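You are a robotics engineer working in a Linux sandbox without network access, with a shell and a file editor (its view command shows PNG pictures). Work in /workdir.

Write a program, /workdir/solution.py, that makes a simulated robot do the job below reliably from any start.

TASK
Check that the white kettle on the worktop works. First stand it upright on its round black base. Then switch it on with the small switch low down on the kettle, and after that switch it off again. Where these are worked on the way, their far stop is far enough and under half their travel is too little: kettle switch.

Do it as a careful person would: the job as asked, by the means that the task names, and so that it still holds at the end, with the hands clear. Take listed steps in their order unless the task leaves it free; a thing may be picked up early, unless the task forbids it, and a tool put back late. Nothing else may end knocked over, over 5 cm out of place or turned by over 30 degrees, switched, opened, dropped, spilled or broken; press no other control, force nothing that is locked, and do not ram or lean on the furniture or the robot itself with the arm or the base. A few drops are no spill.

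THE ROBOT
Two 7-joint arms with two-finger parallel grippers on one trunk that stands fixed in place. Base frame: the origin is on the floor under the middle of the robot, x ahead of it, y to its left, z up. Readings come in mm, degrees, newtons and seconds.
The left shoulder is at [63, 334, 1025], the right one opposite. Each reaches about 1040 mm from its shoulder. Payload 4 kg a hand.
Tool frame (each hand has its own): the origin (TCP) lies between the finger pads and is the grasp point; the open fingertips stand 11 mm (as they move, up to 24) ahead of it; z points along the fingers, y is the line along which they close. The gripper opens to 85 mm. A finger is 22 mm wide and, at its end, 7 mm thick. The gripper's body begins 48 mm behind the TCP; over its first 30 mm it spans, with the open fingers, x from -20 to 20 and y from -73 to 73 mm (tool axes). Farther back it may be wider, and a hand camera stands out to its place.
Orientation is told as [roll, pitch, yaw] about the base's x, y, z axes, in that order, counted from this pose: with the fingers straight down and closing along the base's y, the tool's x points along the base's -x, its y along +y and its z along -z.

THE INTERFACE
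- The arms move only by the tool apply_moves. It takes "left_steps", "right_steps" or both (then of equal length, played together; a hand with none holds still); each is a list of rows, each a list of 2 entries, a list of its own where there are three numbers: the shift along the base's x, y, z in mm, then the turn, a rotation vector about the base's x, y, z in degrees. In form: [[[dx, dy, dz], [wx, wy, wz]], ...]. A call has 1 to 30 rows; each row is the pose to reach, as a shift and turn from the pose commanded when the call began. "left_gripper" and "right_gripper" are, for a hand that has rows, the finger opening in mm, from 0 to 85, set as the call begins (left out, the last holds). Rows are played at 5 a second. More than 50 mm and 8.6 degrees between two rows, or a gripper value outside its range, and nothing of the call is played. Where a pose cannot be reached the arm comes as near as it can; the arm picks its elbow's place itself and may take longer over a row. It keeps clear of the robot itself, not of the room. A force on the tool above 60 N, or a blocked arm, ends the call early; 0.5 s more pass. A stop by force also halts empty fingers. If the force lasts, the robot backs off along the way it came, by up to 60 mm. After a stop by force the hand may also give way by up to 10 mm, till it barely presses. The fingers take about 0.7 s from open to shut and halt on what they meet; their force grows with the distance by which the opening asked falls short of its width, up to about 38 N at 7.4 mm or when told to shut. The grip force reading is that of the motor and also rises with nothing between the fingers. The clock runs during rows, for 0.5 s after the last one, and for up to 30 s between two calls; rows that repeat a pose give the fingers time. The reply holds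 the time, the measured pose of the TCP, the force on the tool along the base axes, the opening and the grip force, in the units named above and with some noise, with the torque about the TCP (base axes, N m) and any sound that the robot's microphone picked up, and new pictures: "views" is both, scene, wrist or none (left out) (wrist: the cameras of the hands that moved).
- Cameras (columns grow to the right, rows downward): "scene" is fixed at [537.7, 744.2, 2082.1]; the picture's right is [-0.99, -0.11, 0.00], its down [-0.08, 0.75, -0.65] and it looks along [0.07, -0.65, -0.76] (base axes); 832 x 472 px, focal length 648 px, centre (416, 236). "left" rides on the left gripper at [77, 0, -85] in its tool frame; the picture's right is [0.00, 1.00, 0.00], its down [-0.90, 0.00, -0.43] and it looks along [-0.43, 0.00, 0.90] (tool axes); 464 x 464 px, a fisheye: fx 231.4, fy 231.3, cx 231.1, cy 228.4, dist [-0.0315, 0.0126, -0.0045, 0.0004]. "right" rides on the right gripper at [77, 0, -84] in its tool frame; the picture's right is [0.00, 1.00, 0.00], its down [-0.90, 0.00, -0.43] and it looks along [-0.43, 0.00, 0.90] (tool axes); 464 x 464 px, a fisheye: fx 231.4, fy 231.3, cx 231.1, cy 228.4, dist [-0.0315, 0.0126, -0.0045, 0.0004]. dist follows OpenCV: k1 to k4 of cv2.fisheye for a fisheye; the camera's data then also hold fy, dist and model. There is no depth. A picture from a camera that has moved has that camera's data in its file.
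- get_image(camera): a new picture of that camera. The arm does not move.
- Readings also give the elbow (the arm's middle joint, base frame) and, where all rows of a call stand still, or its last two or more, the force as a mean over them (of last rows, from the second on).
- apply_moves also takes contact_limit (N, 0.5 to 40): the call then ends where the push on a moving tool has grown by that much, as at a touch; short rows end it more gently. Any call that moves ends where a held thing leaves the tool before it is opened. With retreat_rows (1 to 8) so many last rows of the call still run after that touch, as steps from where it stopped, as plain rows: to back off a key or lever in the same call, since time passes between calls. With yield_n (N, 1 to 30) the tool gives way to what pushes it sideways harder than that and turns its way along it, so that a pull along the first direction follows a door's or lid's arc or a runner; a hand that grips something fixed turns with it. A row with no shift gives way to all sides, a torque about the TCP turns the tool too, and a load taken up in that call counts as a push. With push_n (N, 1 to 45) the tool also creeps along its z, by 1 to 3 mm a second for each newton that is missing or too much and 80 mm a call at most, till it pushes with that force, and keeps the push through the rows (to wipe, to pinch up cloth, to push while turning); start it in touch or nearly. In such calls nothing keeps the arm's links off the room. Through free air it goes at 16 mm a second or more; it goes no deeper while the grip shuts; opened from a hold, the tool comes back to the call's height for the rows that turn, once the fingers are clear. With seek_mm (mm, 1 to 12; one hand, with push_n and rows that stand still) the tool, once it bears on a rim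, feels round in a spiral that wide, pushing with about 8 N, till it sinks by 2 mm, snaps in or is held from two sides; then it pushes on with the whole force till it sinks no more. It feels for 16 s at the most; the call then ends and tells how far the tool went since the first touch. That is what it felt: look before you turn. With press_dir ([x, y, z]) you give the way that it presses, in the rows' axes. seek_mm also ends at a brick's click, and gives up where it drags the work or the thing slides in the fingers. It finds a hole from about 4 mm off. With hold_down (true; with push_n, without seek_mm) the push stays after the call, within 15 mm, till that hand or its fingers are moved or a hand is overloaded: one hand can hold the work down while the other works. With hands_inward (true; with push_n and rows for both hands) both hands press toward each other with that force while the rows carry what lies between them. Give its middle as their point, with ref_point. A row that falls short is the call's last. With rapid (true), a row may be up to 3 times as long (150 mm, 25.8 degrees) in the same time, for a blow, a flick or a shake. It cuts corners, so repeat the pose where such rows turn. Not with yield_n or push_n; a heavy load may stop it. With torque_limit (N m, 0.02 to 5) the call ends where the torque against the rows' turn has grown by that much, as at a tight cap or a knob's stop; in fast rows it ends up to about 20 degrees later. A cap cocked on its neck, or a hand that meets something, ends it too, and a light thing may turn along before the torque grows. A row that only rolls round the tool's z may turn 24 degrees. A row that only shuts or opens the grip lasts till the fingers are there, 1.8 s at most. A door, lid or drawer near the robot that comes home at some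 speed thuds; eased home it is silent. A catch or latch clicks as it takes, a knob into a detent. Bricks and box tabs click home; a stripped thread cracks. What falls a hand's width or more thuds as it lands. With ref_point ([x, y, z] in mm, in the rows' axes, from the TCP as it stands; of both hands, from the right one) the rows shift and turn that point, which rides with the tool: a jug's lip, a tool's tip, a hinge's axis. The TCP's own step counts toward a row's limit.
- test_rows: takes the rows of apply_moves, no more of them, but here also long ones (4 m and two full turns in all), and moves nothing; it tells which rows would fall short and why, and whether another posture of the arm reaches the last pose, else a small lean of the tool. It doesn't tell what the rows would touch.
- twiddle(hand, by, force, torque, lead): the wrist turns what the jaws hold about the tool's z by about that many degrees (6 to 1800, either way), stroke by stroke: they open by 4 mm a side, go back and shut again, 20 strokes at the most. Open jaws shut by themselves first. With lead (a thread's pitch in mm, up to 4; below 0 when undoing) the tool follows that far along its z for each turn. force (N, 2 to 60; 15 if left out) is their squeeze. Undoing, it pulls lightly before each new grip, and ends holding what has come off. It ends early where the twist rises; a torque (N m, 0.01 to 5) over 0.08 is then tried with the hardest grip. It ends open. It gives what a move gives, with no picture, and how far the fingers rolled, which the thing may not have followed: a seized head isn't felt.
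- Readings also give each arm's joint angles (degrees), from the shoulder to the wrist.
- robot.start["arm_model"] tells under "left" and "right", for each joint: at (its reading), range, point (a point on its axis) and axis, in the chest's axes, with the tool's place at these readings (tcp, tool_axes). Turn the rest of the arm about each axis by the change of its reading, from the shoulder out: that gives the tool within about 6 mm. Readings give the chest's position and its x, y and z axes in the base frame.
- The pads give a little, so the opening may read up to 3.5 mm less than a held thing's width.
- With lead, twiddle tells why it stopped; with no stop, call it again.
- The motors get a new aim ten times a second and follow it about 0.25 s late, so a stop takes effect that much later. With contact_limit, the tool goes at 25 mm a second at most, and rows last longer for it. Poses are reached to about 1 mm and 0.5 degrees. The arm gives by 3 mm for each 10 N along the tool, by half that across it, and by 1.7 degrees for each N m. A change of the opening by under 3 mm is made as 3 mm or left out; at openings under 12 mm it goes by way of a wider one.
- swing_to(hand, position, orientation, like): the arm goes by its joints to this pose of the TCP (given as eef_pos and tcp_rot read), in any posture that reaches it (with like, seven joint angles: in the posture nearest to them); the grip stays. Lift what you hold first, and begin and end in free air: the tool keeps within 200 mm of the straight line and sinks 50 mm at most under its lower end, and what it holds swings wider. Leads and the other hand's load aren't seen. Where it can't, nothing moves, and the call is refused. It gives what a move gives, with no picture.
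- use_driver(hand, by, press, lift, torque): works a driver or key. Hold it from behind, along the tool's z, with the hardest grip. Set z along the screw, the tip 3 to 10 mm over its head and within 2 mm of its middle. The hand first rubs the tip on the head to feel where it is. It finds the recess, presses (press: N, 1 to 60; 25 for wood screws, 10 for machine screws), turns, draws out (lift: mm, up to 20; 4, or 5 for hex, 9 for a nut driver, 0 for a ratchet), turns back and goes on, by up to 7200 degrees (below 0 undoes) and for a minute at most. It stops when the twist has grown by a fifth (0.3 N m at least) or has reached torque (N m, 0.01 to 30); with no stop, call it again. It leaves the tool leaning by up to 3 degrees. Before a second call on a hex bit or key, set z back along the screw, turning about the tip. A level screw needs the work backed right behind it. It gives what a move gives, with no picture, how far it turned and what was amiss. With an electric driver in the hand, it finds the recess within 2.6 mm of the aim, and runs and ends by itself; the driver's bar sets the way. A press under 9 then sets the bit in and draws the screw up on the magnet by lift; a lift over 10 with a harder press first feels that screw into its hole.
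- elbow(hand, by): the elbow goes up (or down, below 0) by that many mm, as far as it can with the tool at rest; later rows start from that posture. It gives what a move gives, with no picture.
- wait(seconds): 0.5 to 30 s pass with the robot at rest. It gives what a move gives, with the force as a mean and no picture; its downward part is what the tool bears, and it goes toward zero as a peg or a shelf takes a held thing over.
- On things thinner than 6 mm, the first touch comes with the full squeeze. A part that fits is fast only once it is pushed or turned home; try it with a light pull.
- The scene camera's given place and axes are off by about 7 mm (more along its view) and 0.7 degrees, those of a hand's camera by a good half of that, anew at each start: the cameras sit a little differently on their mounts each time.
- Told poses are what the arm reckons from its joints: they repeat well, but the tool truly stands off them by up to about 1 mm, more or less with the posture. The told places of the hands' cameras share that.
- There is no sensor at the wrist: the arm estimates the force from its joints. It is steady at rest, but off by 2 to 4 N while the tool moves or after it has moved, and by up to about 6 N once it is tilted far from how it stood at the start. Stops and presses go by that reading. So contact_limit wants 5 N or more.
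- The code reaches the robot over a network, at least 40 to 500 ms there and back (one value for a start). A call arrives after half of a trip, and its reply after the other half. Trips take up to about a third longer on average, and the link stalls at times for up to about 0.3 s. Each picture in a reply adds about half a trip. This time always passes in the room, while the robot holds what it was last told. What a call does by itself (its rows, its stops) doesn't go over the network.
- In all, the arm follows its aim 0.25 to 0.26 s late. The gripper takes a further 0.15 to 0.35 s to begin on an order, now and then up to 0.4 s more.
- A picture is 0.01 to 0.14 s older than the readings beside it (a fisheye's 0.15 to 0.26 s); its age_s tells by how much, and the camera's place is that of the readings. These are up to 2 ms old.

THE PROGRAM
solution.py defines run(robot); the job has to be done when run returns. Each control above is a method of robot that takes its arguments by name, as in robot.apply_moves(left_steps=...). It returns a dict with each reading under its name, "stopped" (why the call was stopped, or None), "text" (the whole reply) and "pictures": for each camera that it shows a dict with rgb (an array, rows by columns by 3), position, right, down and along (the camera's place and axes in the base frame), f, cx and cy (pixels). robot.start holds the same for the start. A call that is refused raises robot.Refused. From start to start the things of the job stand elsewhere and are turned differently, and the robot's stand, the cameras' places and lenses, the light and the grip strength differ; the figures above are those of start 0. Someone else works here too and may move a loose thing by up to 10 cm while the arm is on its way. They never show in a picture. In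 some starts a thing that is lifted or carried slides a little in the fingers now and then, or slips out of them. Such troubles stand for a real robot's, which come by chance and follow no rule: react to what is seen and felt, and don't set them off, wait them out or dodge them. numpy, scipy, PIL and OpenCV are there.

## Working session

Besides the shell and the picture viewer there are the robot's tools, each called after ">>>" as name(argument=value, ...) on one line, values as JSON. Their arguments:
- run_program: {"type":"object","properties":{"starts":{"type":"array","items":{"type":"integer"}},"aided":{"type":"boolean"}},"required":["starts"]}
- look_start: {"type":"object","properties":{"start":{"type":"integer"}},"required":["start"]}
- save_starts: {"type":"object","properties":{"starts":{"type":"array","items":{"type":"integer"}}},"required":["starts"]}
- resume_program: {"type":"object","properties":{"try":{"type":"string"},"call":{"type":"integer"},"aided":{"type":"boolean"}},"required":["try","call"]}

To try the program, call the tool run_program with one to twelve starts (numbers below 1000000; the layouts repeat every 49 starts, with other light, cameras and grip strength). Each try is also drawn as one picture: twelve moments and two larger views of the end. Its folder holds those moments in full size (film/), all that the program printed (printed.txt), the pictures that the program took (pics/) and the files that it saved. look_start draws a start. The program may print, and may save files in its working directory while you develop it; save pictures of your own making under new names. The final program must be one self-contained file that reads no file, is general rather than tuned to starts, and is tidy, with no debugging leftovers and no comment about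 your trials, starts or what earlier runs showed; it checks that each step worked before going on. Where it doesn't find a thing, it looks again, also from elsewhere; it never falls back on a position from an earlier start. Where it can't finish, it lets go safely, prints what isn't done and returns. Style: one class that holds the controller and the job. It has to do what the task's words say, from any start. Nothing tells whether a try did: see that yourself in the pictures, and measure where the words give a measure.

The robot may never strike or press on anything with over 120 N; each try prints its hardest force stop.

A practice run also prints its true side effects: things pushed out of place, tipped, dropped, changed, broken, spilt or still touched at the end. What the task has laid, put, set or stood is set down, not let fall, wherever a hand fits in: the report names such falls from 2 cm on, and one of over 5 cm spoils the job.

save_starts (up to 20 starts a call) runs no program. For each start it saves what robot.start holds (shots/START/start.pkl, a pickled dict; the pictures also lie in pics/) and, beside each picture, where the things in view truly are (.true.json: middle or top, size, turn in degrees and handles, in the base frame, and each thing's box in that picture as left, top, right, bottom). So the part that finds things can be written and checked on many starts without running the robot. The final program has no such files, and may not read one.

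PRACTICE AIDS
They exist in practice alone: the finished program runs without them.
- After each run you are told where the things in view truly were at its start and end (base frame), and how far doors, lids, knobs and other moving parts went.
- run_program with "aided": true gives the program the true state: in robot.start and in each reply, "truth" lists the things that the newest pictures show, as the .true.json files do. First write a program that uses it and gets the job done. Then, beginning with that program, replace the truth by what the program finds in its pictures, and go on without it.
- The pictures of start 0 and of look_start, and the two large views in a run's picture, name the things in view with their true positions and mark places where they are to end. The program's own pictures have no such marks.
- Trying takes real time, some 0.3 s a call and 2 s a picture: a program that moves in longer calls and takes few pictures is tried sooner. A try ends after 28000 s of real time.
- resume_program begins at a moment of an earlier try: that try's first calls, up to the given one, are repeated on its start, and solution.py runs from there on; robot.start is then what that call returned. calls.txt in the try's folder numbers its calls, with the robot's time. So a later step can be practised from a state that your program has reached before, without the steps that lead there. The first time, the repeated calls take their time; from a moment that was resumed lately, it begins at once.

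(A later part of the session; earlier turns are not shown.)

>>> run_program(starts=[30,2,37,21,14,43,7,5,25,27,19,41], aided=true)

```text
start 30: the program ran to its end; ended at 21 s after 6 calls; force stops 0; side effects: none; picture: runs/010_start30/film.png
truly, at the start (base frame, mm): kettle middle [831.0, -4.0, 1008.0], turned 4.0 degrees; kettle base top [928.0, 336.0, 927.0], turned 134.0 degrees; kettle switch middle [862.0, -99.0, 932.0], turned to -0.0 degrees (shut 0.0, open 14.0); mug middle [658.0, 254.0, 957.0], turned 163.0 degrees
truly, at the end (base frame, mm): kettle middle [831.0, -4.0, 1008.0], turned 4.0 degrees; kettle base top [928.0, 336.0, 927.0], turned 134.0 degrees; kettle switch middle [862.0, -99.0, 932.0], turned to -0.0 degrees (shut 0.0, open 14.0); mug middle [658.0, 254.0, 957.0], turned 163.0 degrees
truly, parts that move: kettle switch turns from 0 (shut) to 14 (open) degrees: -0 at the start, -0 to -0 on the way, -0 at the end
 t 2.1 left [400.3, 249.5, 1289.3] [0.2, -25.1, 0.0] F [-0.4, -0.4, 0.7] M [0.06, -0.04, 0.11] gap 85.1 0.1 q [18.7, -8.5, -1.7, 74.3, 8.4, 90.6, 161.4] stop None
     ["left joints allow a turn about the tool's z of: [10.0, -350.0]", "right joints allow a turn about the tool's z of: [350.0, -10.0]"]
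 t 2.1 right [400.5, -249.1, 1290.1] [0.0, -24.8, 0.3] F [0.6, 0.0, -0.2] M [-0.15, 0.04, 0.04] gap 85.1 0.1 q [22.2, -8.3, 1.2, 73.9, 8.7, 91.1, 161.3] stop None
     ["left joints allow a turn about the tool's z of: [10.0, -350.0]", "right joints allow a turn about the tool's z of: [350.0, -10.0]"]
[-122.   25. -145.   95.   16.   55.   -2.]
 t 11.0 left [469.7, 289.5, 1289.3] [-0.2, 49.9, 160.0] F [-0.8, -1.8, 3.5] M [0.24, 0.17, 0.18] gap 85.1 0.0 q [-116.5, 25.7, -138.8, 94.3, 18.0, 55.0, -0.9] stop None
[-122.   25. -145.   95.   16.   55.   -2.]
 t 21.2 right [470.5, -289.9, 1289.9] [0.4, 50.1, -159.5] F [1.9, 0.4, 0.9] M [-0.13, 0.07, 0.01] gap 85.1 0.1 q [-116.4, 25.8, -138.5, 94.3, 17.8, 54.8, -0.2] stop None
dict_keys(['kettle', 'kettle base', 'kettle switch', 'mug'])

start 2: the program ran to its end; ended at 23 s after 6 calls; force stops 0; side effects: none; picture: runs/010_start2/film.png
truly, at the start (base frame, mm): kettle middle [782.0, 24.0, 1008.0], turned 44.0 degrees; kettle base top [788.0, 312.0, 927.0], turned -169.0 degrees; kettle switch middle [866.0, -30.0, 932.0], turned to -0.0 degrees (shut 0.0, open 14.0); mug middle [588.0, 258.0, 957.0], turned 165.0 degrees; kettle lid middle [761.0, 5.0, 1109.0], turned to -0.0 degrees (shut 0.0, open 82.0)
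truly, at the end (base frame, mm): kettle middle [782.0, 24.0, 1008.0], turned 44.0 degrees; kettle base top [788.0, 312.0, 927.0], turned -169.0 degrees; kettle switch middle [866.0, -30.0, 932.0], turned to -0.0 degrees (shut 0.0, open 14.0); mug middle [588.0, 258.0, 957.0], turned 165.0 degrees; toaster browning dial middle [726.0, -251.0, 948.0], turned to 100.0 degrees (shut 0.0, open 250.0); kettle lid middle [761.0, 5.0, 1109.0], turned to -0.0 degrees (shut 0.0, open 82.0); toaster lever middle [833.0, -211.0, 1036.0], slid to -0.0 (shut 0.0, open 76.0)
truly, parts that move: kettle switch turns from 0 (shut) to 14 (open) degrees: -0 at the start, -0 to -0 on the way, -0 at the end; kettle lid turns from 0 (shut) to 82 (open) degrees: -0 at the start, -0 to -0 on the way, -0 at the end; toaster browning dial turns from 0 (shut) to 250 (open) degrees: 100 at the start, 100 to 100 on the way, 100 at the end; toaster lever slides from 0 (shut) to 76 (open) mm: -0 at the start, -0 to -0 on the way, -0 at the end
 t 2.5 left [400.0, 250.2, 1289.7] [0.2, -25.1, -0.1] F [0.3, -0.8, 1.1] M [0.23, 0.01, -0.01] gap 85.2 0.1 q [26.5, -8.8, 4.2, 74.5, 10.0, 90.8, 160.0] stop None
     ["left joints allow a turn about the tool's z of: [20.0, -350.0]", "right joints allow a turn about the tool's z of: [340.0, -20.0]"]
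 t 2.5 right [399.6, -250.0, 1290.1] [0.2, -24.9, 0.0] F [-1.5, -0.4, -2.8] M [0.05, -0.22, -0.08] gap 85.2 0.0 q [28.6, -8.8, 6.1, 74.3, 10.0, 91.1, 159.9] stop None
     ["left joints allow a turn about the tool's z of: [20.0, -350.0]", "right joints allow a turn about the tool's z of: [340.0, -20.0]"]
[-122.   25. -145.   95.   16.   55.   -2.]
 t 11.6 left [470.8, 289.6, 1289.3] [0.1, 50.0, 160.0] F [2.7, -1.4, -0.1] M [0.19, -0.03, 0.23] gap 85.2 0.1 q [-116.3, 25.7, -138.3, 94.2, 17.5, 54.9, -0.3] stop None
[-122.   25. -145.   95.   16.   55.   -2.]
 t 21.4 right [469.8, -290.1, 1290.3] [0.0, 49.9, -159.9] F [-1.2, 0.9, -0.4] M [0.03, -0.26, -0.27] gap 85.2 0.1 q [-116.4, 25.7, -138.5, 94.0, 17.6, 55.3, -0.3] stop None
dict_keys(['kettle', 'kettle base', 'kettle switch', 'mug', 'kettle lid', 'toaster browning dial', 'toaster lever'])

start 37: the program ran to its end; ended at 21 s after 6 calls; force stops 0; side effects: none; picture: runs/010_start37/film.png
truly, at the start (base frame, mm): kettle middle [788.0, 19.0, 1008.0], turned -34.0 degrees; kettle base top [868.0, 198.0, 927.0], turned -54.0 degrees; kettle switch middle [754.0, -75.0, 932.0], turned to -0.0 degrees (shut 0.0, open 14.0); mug middle [614.0, 255.0, 957.0], turned 167.0 degrees; kettle lid middle [765.0, 35.0, 1109.0], turned to -0.0 degrees (shut 0.0, open 82.0)
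truly, at the end (base frame, mm): kettle middle [788.0, 19.0, 1008.0], turned -34.0 degrees; kettle base top [868.0, 198.0, 927.0], turned -54.0 degrees; kettle switch middle [754.0, -75.0, 932.0], turned to -0.0 degrees (shut 0.0, open 14.0); mug middle [614.0, 255.0, 957.0], turned 167.0 degrees; kettle lid middle [765.0, 35.0, 1109.0], turned to -0.0 degrees (shut 0.0, open 82.0)
truly, parts that move: kettle switch turns from 0 (shut) to 14 (open) degrees: -0 at the start, -0 to -0 on the way, -0 at the end; kettle lid turns from 0 (shut) to 82 (open) degrees: -0 at the start, -0 to -0 on the way, -0 at the end
 t 1.6 left [400.3, 250.0, 1290.6] [-0.2, -25.0, -0.2] F [-0.2, -0.8, -1.5] M [0.2, -0.17, 0.0] gap 85.3 0.0 q [-37.1, -11.4, -39.2, 73.1, -6.1, 90.5, 175.7] stop None
     ["left joints allow a turn about the tool's z of: [0.0, -360.0]", "right joints allow a turn about the tool's z of: [350.0, -10.0]"]
 t 1.6 right [400.0, -250.8, 1290.2] [0.3, -24.8, 0.0] F [0.3, 0.8, 1.1] M [-0.16, 0.21, 0.14] gap 85.3 0.1 q [23.4, -8.6, 2.5, 74.1, 8.7, 91.0, 161.2] stop None
     ["left joints allow a turn about the tool's z of: [0.0, -360.0]", "right joints allow a turn about the tool's z of: [350.0, -10.0]"]
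[-122.   25. -145.   95.   16.   55.   -2.]
 t 11.2 left [470.3, 290.0, 1290.5] [0.0, 49.9, 160.1] F [0.5, -0.3, -1.0] M [0.24, -0.29, -0.32] gap 85.3 0.1 q [-117.0, 25.5, -138.7, 94.0, 17.2, 55.1, -0.1] stop None
[-122.   25. -145.   95.   16.   55.   -2.]
 t 20.7 right [469.6, -290.1, 1289.9] [0.1, 50.0, -160.0] F [1.1, 0.4, 2.5] M [-0.31, 0.54, 0.26] gap 85.3 0.2 q [-116.4, 25.8, -138.7, 94.2, 18.0, 55.1, -0.8] stop None
dict_keys(['kettle', 'kettle base', 'kettle switch', 'mug', 'kettle lid'])

start 21: the program ran to its end; ended at 22 s after 6 calls; force stops 0; side effects: none; picture: runs/010_start21/film.png
truly, at the start (base frame, mm): kettle middle [730.0, -139.0, 1008.0], turned 2.0 degrees; kettle base top [898.0, 51.0, 927.0], turned -49.0 degrees; kettle switch middle [757.0, -235.0, 932.0], turned to -0.0 degrees (shut 0.0, open 14.0); kettle lid middle [702.0, -139.0, 1109.0], turned to -0.0 degrees (shut 0.0, open 82.0); mug middle [657.0, 152.0, 957.0], turned 156.0 degrees; toaster browning dial middle [715.0, -372.0, 948.0], turned to 100.0 degrees (shut 0.0, open 250.0)
truly, at the end (base frame, mm): kettle middle [730.0, -139.0, 1008.0], turned 2.0 degrees; kettle base top [898.0, 51.0, 927.0], turned -49.0 degrees; kettle switch middle [757.0, -235.0, 932.0], turned to -0.0 degrees (shut 0.0, open 14.0); kettle lid middle [702.0, -139.0, 1109.0], turned to -0.0 degrees (shut 0.0, open 82.0); mug middle [657.0, 152.0, 957.0], turned 156.0 degrees; toaster browning dial middle [715.0, -372.0, 948.0], turned to 100.0 degrees (shut 0.0, open 250.0); toaster lever middle [826.0, -350.0, 1036.0], slid to -0.0 (shut 0.0, open 76.0)
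truly, parts that move: kettle switch turns from 0 (shut) to 14 (open) degrees: -0 at the start, -0 to -0 on the way, -0 at the end; kettle lid turns from 0 (shut) to 82 (open) degrees: -0 at the start, -0 to -0 on the way, -0 at the end; toaster browning dial turns from 0 (shut) to 250 (open) degrees: 100 at the start, 100 to 100 on the way, 100 at the end; toaster lever slides from 0 (shut) to 76 (open) mm: -0 at the start, -0 to -0 on the way, -0 at the end
 t 2.4 left [400.1, 249.1, 1289.3] [0.3, -25.0, -0.2] F [-0.5, 0.6, 1.5] M [0.08, -0.15, 0.09] gap 85.1 0.1 q [29.6, -8.7, 6.4, 74.4, 10.7, 91.0, 159.4] stop None
     ["left joints allow a turn about the tool's z of: [20.0, -340.0]", "right joints allow a turn about the tool's z of: [360.0, 0.0]"]
 t 2.4 right [400.2, -249.6, 1290.3] [0.0, -25.0, -0.2] F [0.1, -0.3, -0.6] M [0.11, 0.0, -0.04] gap 85.1 0.0 q [-34.4, -10.9, -38.3, 73.1, -4.5, 90.5, 173.8] stop None
     ["left joints allow a turn about the tool's z of: [20.0, -340.0]", "right joints allow a turn about the tool's z of: [360.0, 0.0]"]
[-122.   25. -145.   95.   16.   55.   -2.]
 t 11.9 left [469.9, 289.7, 1289.7] [-0.2, 50.1, 159.8] F [-0.8, -0.7, 1.1] M [0.42, 0.02, 0.03] gap 85.1 0.1 q [-116.1, 26.0, -138.7, 94.4, 18.5, 54.9, -1.1] stop None
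[-122.   25. -145.   95.   16.   55.   -2.]
 t 21.5 right [470.3, -290.2, 1290.0] [0.0, 49.9, -159.9] F [-0.2, 0.1, 1.4] M [0.23, 0.08, 0.06] gap 85.1 0.0 q [-116.9, 25.5, -138.5, 94.1, 17.0, 55.0, 0.3] stop None
dict_keys(['kettle', 'kettle base', 'kettle switch', 'kettle lid', 'mug', 'toaster browning dial', 'toaster lever'])

start 14: the program ran to its end; ended at 23 s after 6 calls; force stops 0; side effects: none; picture: runs/010_start14/film.png
truly, at the start (base frame, mm): kettle middle [506.0, 357.0, 1008.0], turned 51.0 degrees; kettle base top [658.0, 789.0, 927.0], turned 102.0 degrees; kettle switch middle [597.0, 315.0, 932.0], turned to -0.0 degrees (shut 0.0, open 14.0); kettle lid middle [488.0, 335.0, 1109.0], turned to -0.0 degrees (shut 0.0, open 82.0); mug middle [321.0, 574.0, 957.0], turned -154.0 degrees
truly, at the end (base frame, mm): kettle middle [506.0, 357.0, 1008.0], turned 51.0 degrees; kettle base top [658.0, 789.0, 927.0], turned 102.0 degrees; kettle switch middle [597.0, 315.0, 932.0], turned to -0.0 degrees (shut 0.0, open 14.0); kettle lid middle [488.0, 335.0, 1109.0], turned to -0.0 degrees (shut 0.0, open 82.0); toaster lever middle [815.0, 382.0, 1036.0], slid to -0.0 (shut 0.0, open 76.0); toaster browning dial middle [761.0, 282.0, 948.0], turned to 100.0 degrees (shut 0.0, open 250.0)
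truly, parts that move: kettle switch turns from 0 (shut) to 14 (open) degrees: -0 at the start, -0 to -0 on the way, -0 at the end; kettle lid turns from 0 (shut) to 82 (open) degrees: -0 at the start, -0 to -0 on the way, -0 at the end; toaster lever slides from 0 (shut) to 76 (open) mm: -0 at the start, -0 to -0 on the way, -0 at the end; toaster browning dial turns from 0 (shut) to 250 (open) degrees: 100 at the start, 100 to 100 on the way, 100 at the end
 t 3.7 left [400.0, 250.2, 1289.8] [0.0, -25.0, 0.1] F [-0.2, -0.8, -1.4] M [0.09, -0.35, 0.01] gap 85.3 0.1 q [-58.3, -16.1, -48.0, 73.1, -15.6, 92.4, -175.4] stop None
     ["left joints allow a turn about the tool's z of: [360.0, -30.0]", "right joints allow a turn about the tool's z of: [340.0, -20.0]"]
 t 3.7 right [400.4, -249.5, 1290.1] [-0.1, -24.8, 0.1] F [0.2, -2.2, 0.5] M [0.37, 0.05, 0.15] gap 85.3 0.0 q [32.4, -8.7, 8.7, 74.2, 11.0, 91.4, 159.1] stop None
     ["left joints allow a turn about the tool's z of: [360.0, -30.0]", "right joints allow a turn about the tool's z of: [340.0, -20.0]"]
[-122.   25. -145.   95.   16.   55.   -2.]
 t 13.4 left [469.8, 289.7, 1289.7] [-0.2, 50.1, 160.1] F [0.8, -2.3, -0.5] M [0.27, -0.23, 0.26] gap 85.3 0.0 q [-116.5, 25.8, -138.9, 94.4, 18.3, 54.9, -1.1] stop None
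[-122.   25. -145.   95.   16.   55.   -2.]
 t 22.3 right [470.2, -290.3, 1289.6] [0.4, 50.1, -159.8] F [0.6, -2.7, 0.1] M [0.26, 0.07, 0.35] gap 85.3 0.0 q [-116.6, 25.8, -138.8, 94.4, 18.0, 54.8, -0.7] stop None
dict_keys(['kettle', 'kettle base', 'kettle switch', 'kettle lid', 'mug', 'toaster lever', 'toaster browning dial'])

start 43: the program ran to its end; ended at 24 s after 6 calls; force stops 0; side effects: none; picture: runs/010_start43/film.png
truly, at the start (base frame, mm): kettle middle [626.0, 491.0, 1008.0], turned 29.0 degrees; kettle base top [853.0, 227.0, 931.0], turned -44.0 degrees; kettle switch middle [694.0, 418.0, 932.0], turned to -0.0 degrees (shut 0.0, open 14.0); toaster lever middle [562.0, 168.0, 1036.0], slid to -0.0 (shut 0.0, open 76.0); toaster middle [586.0, 148.0, 1005.0], turned -131.0 degrees; toaster plug middle [713.0, -79.0, 1080.0], turned -131.0 degrees; toaster browning dial middle [460.0, 217.0, 948.0], turned to 100.0 degrees (shut 0.0, open 250.0); kettle lid middle [602.0, 477.0, 1109.0], turned to -0.0 degrees (shut 0.0, open 82.0); toaster cord middle [710.0, -31.0, 944.0]
truly, at the end (base frame, mm): kettle middle [626.0, 491.0, 1008.0], turned 29.0 degrees; kettle base top [853.0, 227.0, 931.0], turned -44.0 degrees; kettle switch middle [694.0, 418.0, 932.0], turned to -0.0 degrees (shut 0.0, open 14.0); kettle lid middle [602.0, 477.0, 1109.0], turned to -0.0 degrees (shut 0.0, open 82.0); toaster lever middle [562.0, 168.0, 1036.0], slid to -0.0 (shut 0.0, open 76.0); toaster middle [586.0, 148.0, 1005.0], turned -131.0 degrees; toaster plug middle [713.0, -79.0, 1080.0], turned -131.0 degrees
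truly, parts that move: kettle switch turns from 0 (shut) to 14 (open) degrees: -0 at the start, -0 to -0 on the way, -0 at the end; toaster lever slides from 0 (shut) to 76 (open) mm: -0 at the start, -0 to -0 on the way, -0 at the end; toaster browning dial turns from 0 (shut) to 250 (open) degrees: 100 at the start, 100 to 100 on the way, 100 at the end; kettle lid turns from 0 (shut) to 82 (open) degrees: -0 at the start, -0 to -0 on the way, -0 at the end
 t 3.1 left [399.5, 250.8, 1289.6] [0.1, -24.9, -0.1] F [1.5, 0.0, 0.0] M [-0.07, 0.23, -0.03] gap 85.2 0.1 q [-58.4, -16.1, -47.9, 73.1, -15.6, 92.5, -175.1] stop None
     ["left joints allow a turn about the tool's z of: [360.0, -30.0]", "right joints allow a turn about the tool's z of: [360.0, -20.0]"]
 t 3.1 right [400.9, -248.4, 1289.7] [-0.1, -24.8, 0.2] F [-2.2, -1.0, -0.8] M [0.3, -0.49, 0.12] gap 85.2 0.1 q [25.6, -8.3, 3.7, 74.0, 9.5, 91.1, 160.5] stop None
     ["left joints allow a turn about the tool's z of: [360.0, -30.0]", "right joints allow a turn about the tool's z of: [360.0, -20.0]"]
[-122.   25. -145.   95.   16.   55.   -2.]
 t 13.4 left [470.1, 290.0, 1290.3] [0.1, 49.7, 160.0] F [0.9, 0.5, -0.6] M [-0.04, 0.29, -0.02] gap 85.2 0.0 q [-115.9, 25.7, -138.2, 93.8, 17.7, 55.5, -0.5] stop None
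[-122.   25. -145.   95.   16.   55.   -2.]
 t 23.4 right [470.2, -289.7, 1290.4] [0.0, 50.0, -160.1] F [-1.3, 1.3, -0.7] M [0.12, -0.31, -0.03] gap 85.2 0.0 q [-116.0, 25.9, -138.5, 94.1, 18.2, 55.2, -1.0] stop None
dict_keys(['kettle', 'kettle base', 'kettle switch', 'toaster lever', 'toaster', 'toaster plug', 'toaster browning dial', 'kettle lid', 'toaster cord'])

start 7: the program ran to its end; ended at 24 s after 6 calls; force stops 0; side effects: none; picture: runs/010_start7/film.png
truly, at the start (base frame, mm): kettle middle [538.0, -276.0, 1008.0], turned -75.0 degrees; kettle base top [904.0, 51.0, 916.0], turned 80.0 degrees; kettle switch middle [451.0, -324.0, 932.0], turned to -0.0 degrees (shut 0.0, open 14.0); kettle lid middle [532.0, -248.0, 1109.0], turned to -0.0 degrees (shut 0.0, open 82.0); toaster browning dial middle [665.0, -381.0, 948.0], turned to 100.0 degrees (shut 0.0, open 250.0); mug middle [595.0, 142.0, 957.0], turned 158.0 degrees
truly, at the end (base frame, mm): kettle middle [538.0, -276.0, 1008.0], turned -75.0 degrees; kettle base top [904.0, 51.0, 916.0], turned 80.0 degrees; kettle switch middle [451.0, -324.0, 932.0], turned to -0.0 degrees (shut 0.0, open 14.0); kettle lid middle [532.0, -248.0, 1109.0], turned to -0.0 degrees (shut 0.0, open 82.0); mug middle [595.0, 142.0, 957.0], turned 158.0 degrees; toaster lever middle [776.0, -355.0, 1036.0], slid to -0.0 (shut 0.0, open 76.0); toaster browning dial middle [665.0, -381.0, 948.0], turned to 100.0 degrees (shut 0.0, open 250.0)
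truly, parts that move: kettle switch turns from 0 (shut) to 14 (open) degrees: -0 at the start, -0 to -0 on the way, -0 at the end; kettle lid turns from 0 (shut) to 82 (open) degrees: -0 at the start, -0 to -0 on the way, -0 at the end; toaster browning dial turns from 0 (shut) to 250 (open) degrees: 100 at the start, 100 to 100 on the way, 100 at the end; toaster lever slides from 0 (shut) to 76 (open) mm: -0 at the start, -0 to -0 on the way, -0 at the end
 t 2.9 left [400.0, 249.5, 1289.5] [0.1, -25.2, -0.3] F [-1.0, 0.2, -0.6] M [0.18, -0.26, 0.05] gap 85.2 0.1 q [32.1, -9.0, 8.3, 74.7, 11.1, 90.9, 159.1] stop None
     ["left joints allow a turn about the tool's z of: [20.0, -340.0]", "right joints allow a turn about the tool's z of: [30.0, -360.0]"]
 t 2.9 right [400.3, -250.8, 1290.2] [-0.1, -25.1, -0.1] F [-0.3, 0.1, 0.5] M [-0.03, 0.01, 0.15] gap 85.2 0.1 q [-87.6, -28.8, -45.6, 73.1, -37.7, 103.0, -154.7] stop None
     ["left joints allow a turn about the tool's z of: [20.0, -340.0]", "right joints allow a turn about the tool's z of: [30.0, -360.0]"]
[-122.   25. -145.   95.   16.   55.   -2.]
 t 12.2 left [470.4, 289.1, 1289.2] [0.0, 50.0, 159.7] F [0.7, -0.5, -0.8] M [0.3, 0.03, 0.02] gap 85.2 0.0 q [-115.6, 26.0, -138.2, 94.3, 18.2, 55.0, -0.7] stop None
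[-122.   25. -145.   95.   16.   55.   -2.]
 t 21.9 right [470.1, -290.3, 1290.1] [-0.4, 49.8, -160.2] F [-0.8, -0.8, 0.9] M [0.37, 0.26, -0.18] gap 85.2 0.1 q [-115.4, 26.0, -138.0, 93.9, 18.2, 55.5, -1.0] stop None
dict_keys(['kettle', 'kettle base', 'kettle switch', 'kettle lid', 'toaster browning dial', 'mug', 'toaster lever'])

start 5: the program ran to its end; ended at 24 s after 6 calls; force stops 0; side effects: none; picture: runs/010_start5/film.png
truly, at the start (base frame, mm): kettle middle [641.0, -55.0, 1008.0], turned -80.0 degrees; kettle base top [956.0, 131.0, 930.0], turned -166.0 degrees; kettle switch middle [550.0, -96.0, 932.0], turned to -0.0 degrees (shut 0.0, open 14.0); kettle lid middle [637.0, -28.0, 1109.0], turned to -0.0 degrees (shut 0.0, open 82.0); mug middle [598.0, 207.0, 957.0], turned 164.0 degrees
truly, at the end (base frame, mm): kettle middle [641.0, -55.0, 1008.0], turned -80.0 degrees; kettle base top [956.0, 131.0, 930.0], turned -166.0 degrees; kettle switch middle [550.0, -96.0, 932.0], turned to -0.0 degrees (shut 0.0, open 14.0); kettle lid middle [637.0, -28.0, 1109.0], turned to -0.0 degrees (shut 0.0, open 82.0); mug middle [598.0, 207.0, 957.0], turned 164.0 degrees; toaster browning dial middle [729.0, -304.0, 948.0], turned to 100.0 degrees (shut 0.0, open 250.0); toaster lever middle [836.0, -266.0, 1036.0], slid to -0.0 (shut 0.0, open 76.0)
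truly, parts that move: kettle switch turns from 0 (shut) to 14 (open) degrees: -0 at the start, -0 to -0 on the way, -0 at the end; kettle lid turns from 0 (shut) to 82 (open) degrees: -0 at the start, -0 to -0 on the way, -0 at the end; toaster browning dial turns from 0 (shut) to 250 (open) degrees: 100 at the start, 100 to 100 on the way, 100 at the end; toaster lever slides from 0 (shut) to 76 (open) mm: -0 at the start, -0 to -0 on the way, -0 at the end
 t 2.3 left [399.8, 249.2, 1289.0] [0.1, -24.9, -0.1] F [-2.1, -0.6, 0.3] M [0.2, -0.31, 0.25] gap 85.2 0.1 q [22.1, -8.5, 0.9, 74.3, 9.0, 90.8, 160.9] stop None
     ["left joints allow a turn about the tool's z of: [10.0, -350.0]", "right joints allow a turn about the tool's z of: [360.0, -20.0]"]
 t 2.3 right [399.6, -249.2, 1289.6] [-0.3, -24.9, 0.3] F [-1.5, 0.5, 0.6] M [-0.02, -0.21, 0.1] gap 85.2 0.0 q [26.7, -8.6, 4.2, 74.3, 10.0, 91.1, 160.1] stop None
     ["left joints allow a turn about the tool's z of: [10.0, -350.0]", "right joints allow a turn about the tool's z of: [360.0, -20.0]"]
[-122.   25. -145.   95.   16.   55.   -2.]
 t 11.4 left [470.2, 289.6, 1289.7] [-0.4, 50.0, 159.7] F [-2.6, -1.5, -1.3] M [0.15, -0.37, 0.42] gap 85.2 0.0 q [-116.3, 25.8, -138.7, 94.3, 18.1, 54.9, -0.7] stop None
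[-122.   25. -145.   95.   16.   55.   -2.]
 t 22.0 right [470.4, -289.5, 1290.4] [0.1, 49.9, -160.1] F [-0.5, 3.2, -0.9] M [-0.22, -0.16, -0.19] gap 85.2 0.0 q [-116.1, 25.7, -138.6, 94.0, 18.1, 55.2, -1.0] stop None
dict_keys(['kettle', 'kettle base', 'kettle switch', 'kettle lid', 'mug', 'toaster browning dial', 'toaster lever'])

start 25: the program ran to its end; ended at 19 s after 6 calls; force stops 0; side effects: none; picture: runs/010_start25/film.png
truly, at the start (base frame, mm): kettle middle [676.0, -108.0, 1008.0], turned 2.0 degrees; kettle base top [961.0, 72.0, 927.0], turned -149.0 degrees; kettle switch middle [705.0, -204.0, 932.0], turned to -0.0 degrees (shut 0.0, open 14.0); kettle lid middle [648.0, -109.0, 1109.0], turned to -0.0 degrees (shut 0.0, open 82.0); mug middle [608.0, 178.0, 957.0], turned 161.0 degrees; toaster browning dial middle [707.0, -341.0, 948.0], turned to 100.0 degrees (shut 0.0, open 250.0)
truly, at the end (base frame, mm): kettle middle [676.0, -108.0, 1008.0], turned 2.0 degrees; kettle base top [961.0, 72.0, 927.0], turned -149.0 degrees; kettle switch middle [705.0, -204.0, 932.0], turned to -0.0 degrees (shut 0.0, open 14.0); kettle lid middle [648.0, -109.0, 1109.0], turned to -0.0 degrees (shut 0.0, open 82.0); mug middle [608.0, 178.0, 957.0], turned 161.0 degrees; toaster browning dial middle [707.0, -341.0, 948.0], turned to 100.0 degrees (shut 0.0, open 250.0); toaster lever middle [816.0, -309.0, 1036.0], slid to -0.0 (shut 0.0, open 76.0)
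truly, parts that move: kettle switch turns from 0 (shut) to 14 (open) degrees: -0 at the start, -0 to -0 on the way, -0 at the end; kettle lid turns from 0 (shut) to 82 (open) degrees: -0 at the start, -0 to -0 on the way, -0 at the end; toaster browning dial turns from 0 (shut) to 250 (open) degrees: 100 at the start, 100 to 100 on the way, 100 at the end; toaster lever slides from 0 (shut) to 76 (open) mm: -0 at the start, -0 to -0 on the way, -0 at the end
 t 2.1 left [399.5, 250.3, 1290.3] [-0.1, -25.0, 0.1] F [-0.2, 0.6, 0.9] M [0.12, 0.32, -0.06] gap 85.2 0.1 q [22.5, -8.6, 1.4, 74.3, 8.9, 90.8, 160.9] stop None
     ["left joints allow a turn about the tool's z of: [10.0, -350.0]", "right joints allow a turn about the tool's z of: [340.0, -50.0]"]
 t 2.1 right [399.8, -249.6, 1290.2] [0.0, -24.9, 0.1] F [0.5, 1.7, 0.2] M [-0.37, 0.29, -0.26] gap 85.2 0.0 q [-81.2, 15.6, -127.3, 72.9, 29.9, 96.5, 143.7] stop None
     ["left joints allow a turn about the tool's z of: [10.0, -350.0]", "right joints allow a turn about the tool's z of: [340.0, -50.0]"]
[-122.   25. -145.   95.   16.   55.   -2.]
 t 11.0 left [470.2, 289.2, 1289.4] [-0.2, 50.0, 159.8] F [2.8, 2.0, 0.1] M [0.05, 0.42, -0.52] gap 85.2 0.2 q [-116.3, 25.7, -138.6, 94.3, 18.0, 54.9, -0.8] stop None
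[-122.   25. -145.   95.   16.   55.   -2.]
 t 19.0 right [469.1, -289.5, 1289.8] [0.3, 50.0, -159.5] F [-0.6, 2.9, 0.9] M [-0.72, 0.18, -0.5] gap 85.2 0.1 q [-117.2, 25.7, -138.9, 94.3, 17.1, 54.9, 0.3] stop None
dict_keys(['kettle', 'kettle base', 'kettle switch', 'kettle lid', 'mug', 'toaster browning dial', 'toaster lever'])

start 27: the program ran to its end; ended at 21 s after 6 calls; force stops 0; side effects: none; picture: runs/010_start27/film.png
truly, at the start (base frame, mm): kettle middle [567.0, -111.0, 1008.0], turned 82.0 degrees; kettle base top [898.0, 173.0, 927.0], turned 16.0 degrees; kettle switch middle [666.0, -100.0, 932.0], turned to -0.0 degrees (shut 0.0, open 14.0); kettle lid middle [563.0, -139.0, 1109.0], turned to -0.0 degrees (shut 0.0, open 82.0); mug middle [618.0, 192.0, 957.0], turned 155.0 degrees
truly, at the end (base frame, mm): kettle middle [567.0, -111.0, 1008.0], turned 82.0 degrees; kettle base top [898.0, 173.0, 927.0], turned 16.0 degrees; kettle switch middle [666.0, -100.0, 932.0], turned to -0.0 degrees (shut 0.0, open 14.0); kettle lid middle [563.0, -139.0, 1109.0], turned to -0.0 degrees (shut 0.0, open 82.0); mug middle [618.0, 192.0, 957.0], turned 155.0 degrees; toaster browning dial middle [664.0, -334.0, 948.0], turned to 100.0 degrees (shut 0.0, open 250.0); toaster lever middle [776.0, -314.0, 1036.0], slid to -0.0 (shut 0.0, open 76.0); toaster middle [807.0, -316.0, 1005.0], turned -95.0 degrees
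truly, parts that move: kettle switch turns from 0 (shut) to 14 (open) degrees: -0 at the start, -0 to -0 on the way, -0 at the end; kettle lid turns from 0 (shut) to 82 (open) degrees: -0 at the start, -0 to -0 on the way, -0 at the end; toaster browning dial turns from 0 (shut) to 250 (open) degrees: 100 at the start, 100 to 100 on the way, 100 at the end; toaster lever slides from 0 (shut) to 76 (open) mm: -0 at the start, -0 to -0 on the way, -0 at the end
 t 1.8 left [399.8, 251.0, 1290.8] [-0.2, -25.0, -0.1] F [1.7, 1.4, -0.8] M [-0.16, 0.24, 0.46] gap 85.2 0.1 q [27.4, -8.8, 5.4, 74.2, 9.7, 91.1, 160.4] stop None
     ["left joints allow a turn about the tool's z of: [20.0, -340.0]", "right joints allow a turn about the tool's z of: [350.0, -20.0]"]
 t 1.8 right [400.1, -250.8, 1290.2] [0.0, -25.0, 0.2] F [-1.0, 1.2, -0.8] M [-0.28, -0.25, -0.26] gap 85.2 0.1 q [26.6, -8.7, 4.7, 74.2, 9.6, 91.0, 160.6] stop None
     ["left joints allow a turn about the tool's z of: [20.0, -340.0]", "right joints allow a turn about the tool's z of: [350.0, -20.0]"]
[-122.   25. -145.   95.   16.   55.   -2.]
 t 10.7 left [469.9, 289.9, 1290.1] [-0.1, 50.0, 159.7] F [2.8, 1.3, -1.5] M [0.14, 0.17, 0.26] gap 85.2 0.0 q [-116.0, 25.9, -138.4, 94.1, 18.0, 55.1, -0.5] stop None
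[-122.   25. -145.   95.   16.   55.   -2.]
 t 20.2 right [469.6, -290.3, 1290.5] [0.4, 50.1, -159.6] F [0.2, -0.4, -4.2] M [0.35, -0.47, -0.19] gap 85.2 0.1 q [-116.5, 25.8, -138.8, 94.3, 18.0, 54.9, -0.5] stop None
dict_keys(['kettle', 'kettle base', 'kettle switch', 'kettle lid', 'mug', 'toaster browning dial', 'toaster lever', 'toaster'])

start 19: the program ran to its end; ended at 23 s after 6 calls; force stops 0; side effects: none; picture: runs/010_start19/film.png
truly, at the start (base frame, mm): kettle middle [735.0, 97.0, 1008.0], turned 144.0 degrees; kettle base top [804.0, 244.0, 927.0], turned -47.0 degrees; kettle switch middle [773.0, 189.0, 932.0], turned to -0.0 degrees (shut 0.0, open 14.0); mug middle [550.0, 300.0, 957.0], turned 167.0 degrees; kettle lid middle [758.0, 80.0, 1109.0], turned to -0.0 degrees (shut 0.0, open 82.0)
truly, at the end (base frame, mm): kettle middle [735.0, 97.0, 1008.0], turned 144.0 degrees; kettle base top [804.0, 244.0, 927.0], turned -47.0 degrees; kettle switch middle [773.0, 189.0, 932.0], turned to -0.0 degrees (shut 0.0, open 14.0); mug middle [550.0, 300.0, 957.0], turned 167.0 degrees; kettle lid middle [758.0, 80.0, 1109.0], turned to -0.0 degrees (shut 0.0, open 82.0); toaster browning dial middle [703.0, -205.0, 948.0], turned to 100.0 degrees (shut 0.0, open 250.0); toaster lever middle [808.0, -162.0, 1036.0], slid to -0.0 (shut 0.0, open 76.0)
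truly, parts that move: kettle switch turns from 0 (shut) to 14 (open) degrees: -0 at the start, -0 to -0 on the way, -0 at the end; kettle lid turns from 0 (shut) to 82 (open) degrees: -0 at the start, -0 to -0 on the way, -0 at the end; toaster browning dial turns from 0 (shut) to 250 (open) degrees: 100 at the start, 100 to 100 on the way, 100 at the end; toaster lever slides from 0 (shut) to 76 (open) mm: -0 at the start, -0 to -0 on the way, -0 at the end
 t 3.2 left [399.9, 249.7, 1289.9] [-0.2, -24.9, 0.3] F [0.0, 0.5, -0.7] M [-0.03, -0.14, 0.0] gap 85.1 0.1 q [-80.9, -25.4, -47.7, 73.0, -32.1, 99.6, -160.2] stop None
     ["left joints allow a turn about the tool's z of: [360.0, -30.0]", "right joints allow a turn about the tool's z of: [30.0, -360.0]"]
 t 3.2 right [399.7, -249.5, 1289.5] [-0.2, -25.0, 0.1] F [0.0, -0.2, -0.1] M [-0.16, 0.13, 0.06] gap 85.1 0.0 q [-58.1, -16.1, -48.1, 73.1, -15.3, 92.3, -175.5] stop None
     ["left joints allow a turn about the tool's z of: [360.0, -30.0]", "right joints allow a turn about the tool's z of: [30.0, -360.0]"]
[-122.   25. -145.   95.   16.   55.   -2.]
 t 12.1 left [469.6, 289.8, 1290.5] [0.2, 49.9, 160.4] F [1.7, 0.3, -1.7] M [-0.07, 0.03, -0.25] gap 85.1 0.0 q [-116.5, 25.7, -138.7, 94.0, 17.8, 55.3, -0.9] stop None
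[-122.   25. -145.   95.   16.   55.   -2.]
 t 21.8 right [470.0, -290.0, 1290.0] [-0.1, 50.0, -160.1] F [1.0, 0.0, -0.6] M [-0.29, 0.29, 0.4] gap 85.1 0.1 q [-116.0, 26.0, -138.5, 94.2, 18.2, 55.1, -1.0] stop None
dict_keys(['kettle', 'kettle base', 'kettle switch', 'mug', 'kettle lid', 'toaster browning dial', 'toaster lever'])

start 41: the program ran to its end; ended at 22 s after 6 calls; force stops 0; side effects: none; picture: runs/010_start41/film.png
truly, at the start (base frame, mm): kettle middle [626.0, -91.0, 1008.0], turned -4.0 degrees; kettle base top [849.0, 194.0, 927.0], turned -170.0 degrees; kettle switch middle [644.0, -189.0, 932.0], turned to -0.0 degrees (shut 0.0, open 14.0); kettle lid middle [598.0, -88.0, 1109.0], turned to -0.0 degrees (shut 0.0, open 82.0); mug middle [588.0, 207.0, 957.0], turned 162.0 degrees; toaster browning dial middle [695.0, -310.0, 948.0], turned to 100.0 degrees (shut 0.0, open 250.0); toaster lever middle [803.0, -277.0, 1036.0], slid to -0.0 (shut 0.0, open 76.0)
truly, at the end (base frame, mm): kettle middle [626.0, -91.0, 1008.0], turned -4.0 degrees; kettle base top [849.0, 194.0, 927.0], turned -170.0 degrees; kettle switch middle [644.0, -189.0, 932.0], turned to -0.0 degrees (shut 0.0, open 14.0); kettle lid middle [598.0, -88.0, 1109.0], turned to -0.0 degrees (shut 0.0, open 82.0); mug middle [588.0, 207.0, 957.0], turned 162.0 degrees; toaster browning dial middle [695.0, -310.0, 948.0], turned to 100.0 degrees (shut 0.0, open 250.0); toaster lever middle [803.0, -277.0, 1036.0], slid to -0.0 (shut 0.0, open 76.0)
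truly, parts that move: kettle switch turns from 0 (shut) to 14 (open) degrees: -0 at the start, -0 to -0 on the way, -0 at the end; kettle lid turns from 0 (shut) to 82 (open) degrees: -0 at the start, -0 to -0 on the way, -0 at the end; toaster browning dial turns from 0 (shut) to 250 (open) degrees: 100 at the start, 100 to 100 on the way, 100 at the end; toaster lever slides from 0 (shut) to 76 (open) mm: -0 at the start, -0 to -0 on the way, -0 at the end
 t 2.3 left [400.5, 249.2, 1289.9] [-0.2, -24.9, 0.3] F [-0.7, -1.3, -0.1] M [0.28, 0.02, 0.13] gap 85.1 0.1 q [25.1, -8.5, 3.3, 74.1, 9.4, 91.0, 160.1] stop None
     ["left joints allow a turn about the tool's z of: [20.0, -360.0]", "right joints allow a turn about the tool's z of: [330.0, -50.0]"]
 t 2.3 right [400.0, -250.4, 1290.2] [0.0, -25.1, 0.0] F [0.7, 0.4, 1.2] M [0.05, 0.23, -0.06] gap 85.1 0.1 q [106.4, -21.9, 46.3, 75.4, 38.3, 102.5, 133.9] stop None
     ["left joints allow a turn about the tool's z of: [20.0, -360.0]", "right joints allow a turn about the tool's z of: [330.0, -50.0]"]
[-122.   25. -145.   95.   16.   55.   -2.]
 t 11.2 left [470.1, 289.4, 1290.0] [-0.1, 50.0, 159.9] F [-1.6, -0.5, -1.0] M [0.16, -0.19, -0.12] gap 85.1 0.1 q [-116.1, 25.8, -138.6, 94.1, 18.1, 55.2, -0.9] stop None
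[-122.   25. -145.   95.   16.   55.   -2.]
 t 21.8 right [469.9, -290.2, 1289.7] [0.0, 50.2, -159.9] F [-0.8, -0.7, 0.6] M [0.07, -0.01, 0.03] gap 85.1 0.1 q [-115.7, 26.2, -138.4, 94.4, 18.4, 54.9, -1.0] stop None
dict_keys(['kettle', 'kettle base', 'kettle switch', 'kettle lid', 'mug', 'toaster browning dial', 'toaster lever'])
```

```bash
cd /workdir; ls runs
```

```text
004_start9
005_start9
006_start34
007_start36
008_start36
009_start42
009_start44
010_start14
010_start19
010_start2
010_start21
010_start25
010_start27
010_start30
010_start37
010_start41
010_start43
010_start5
010_start7
```

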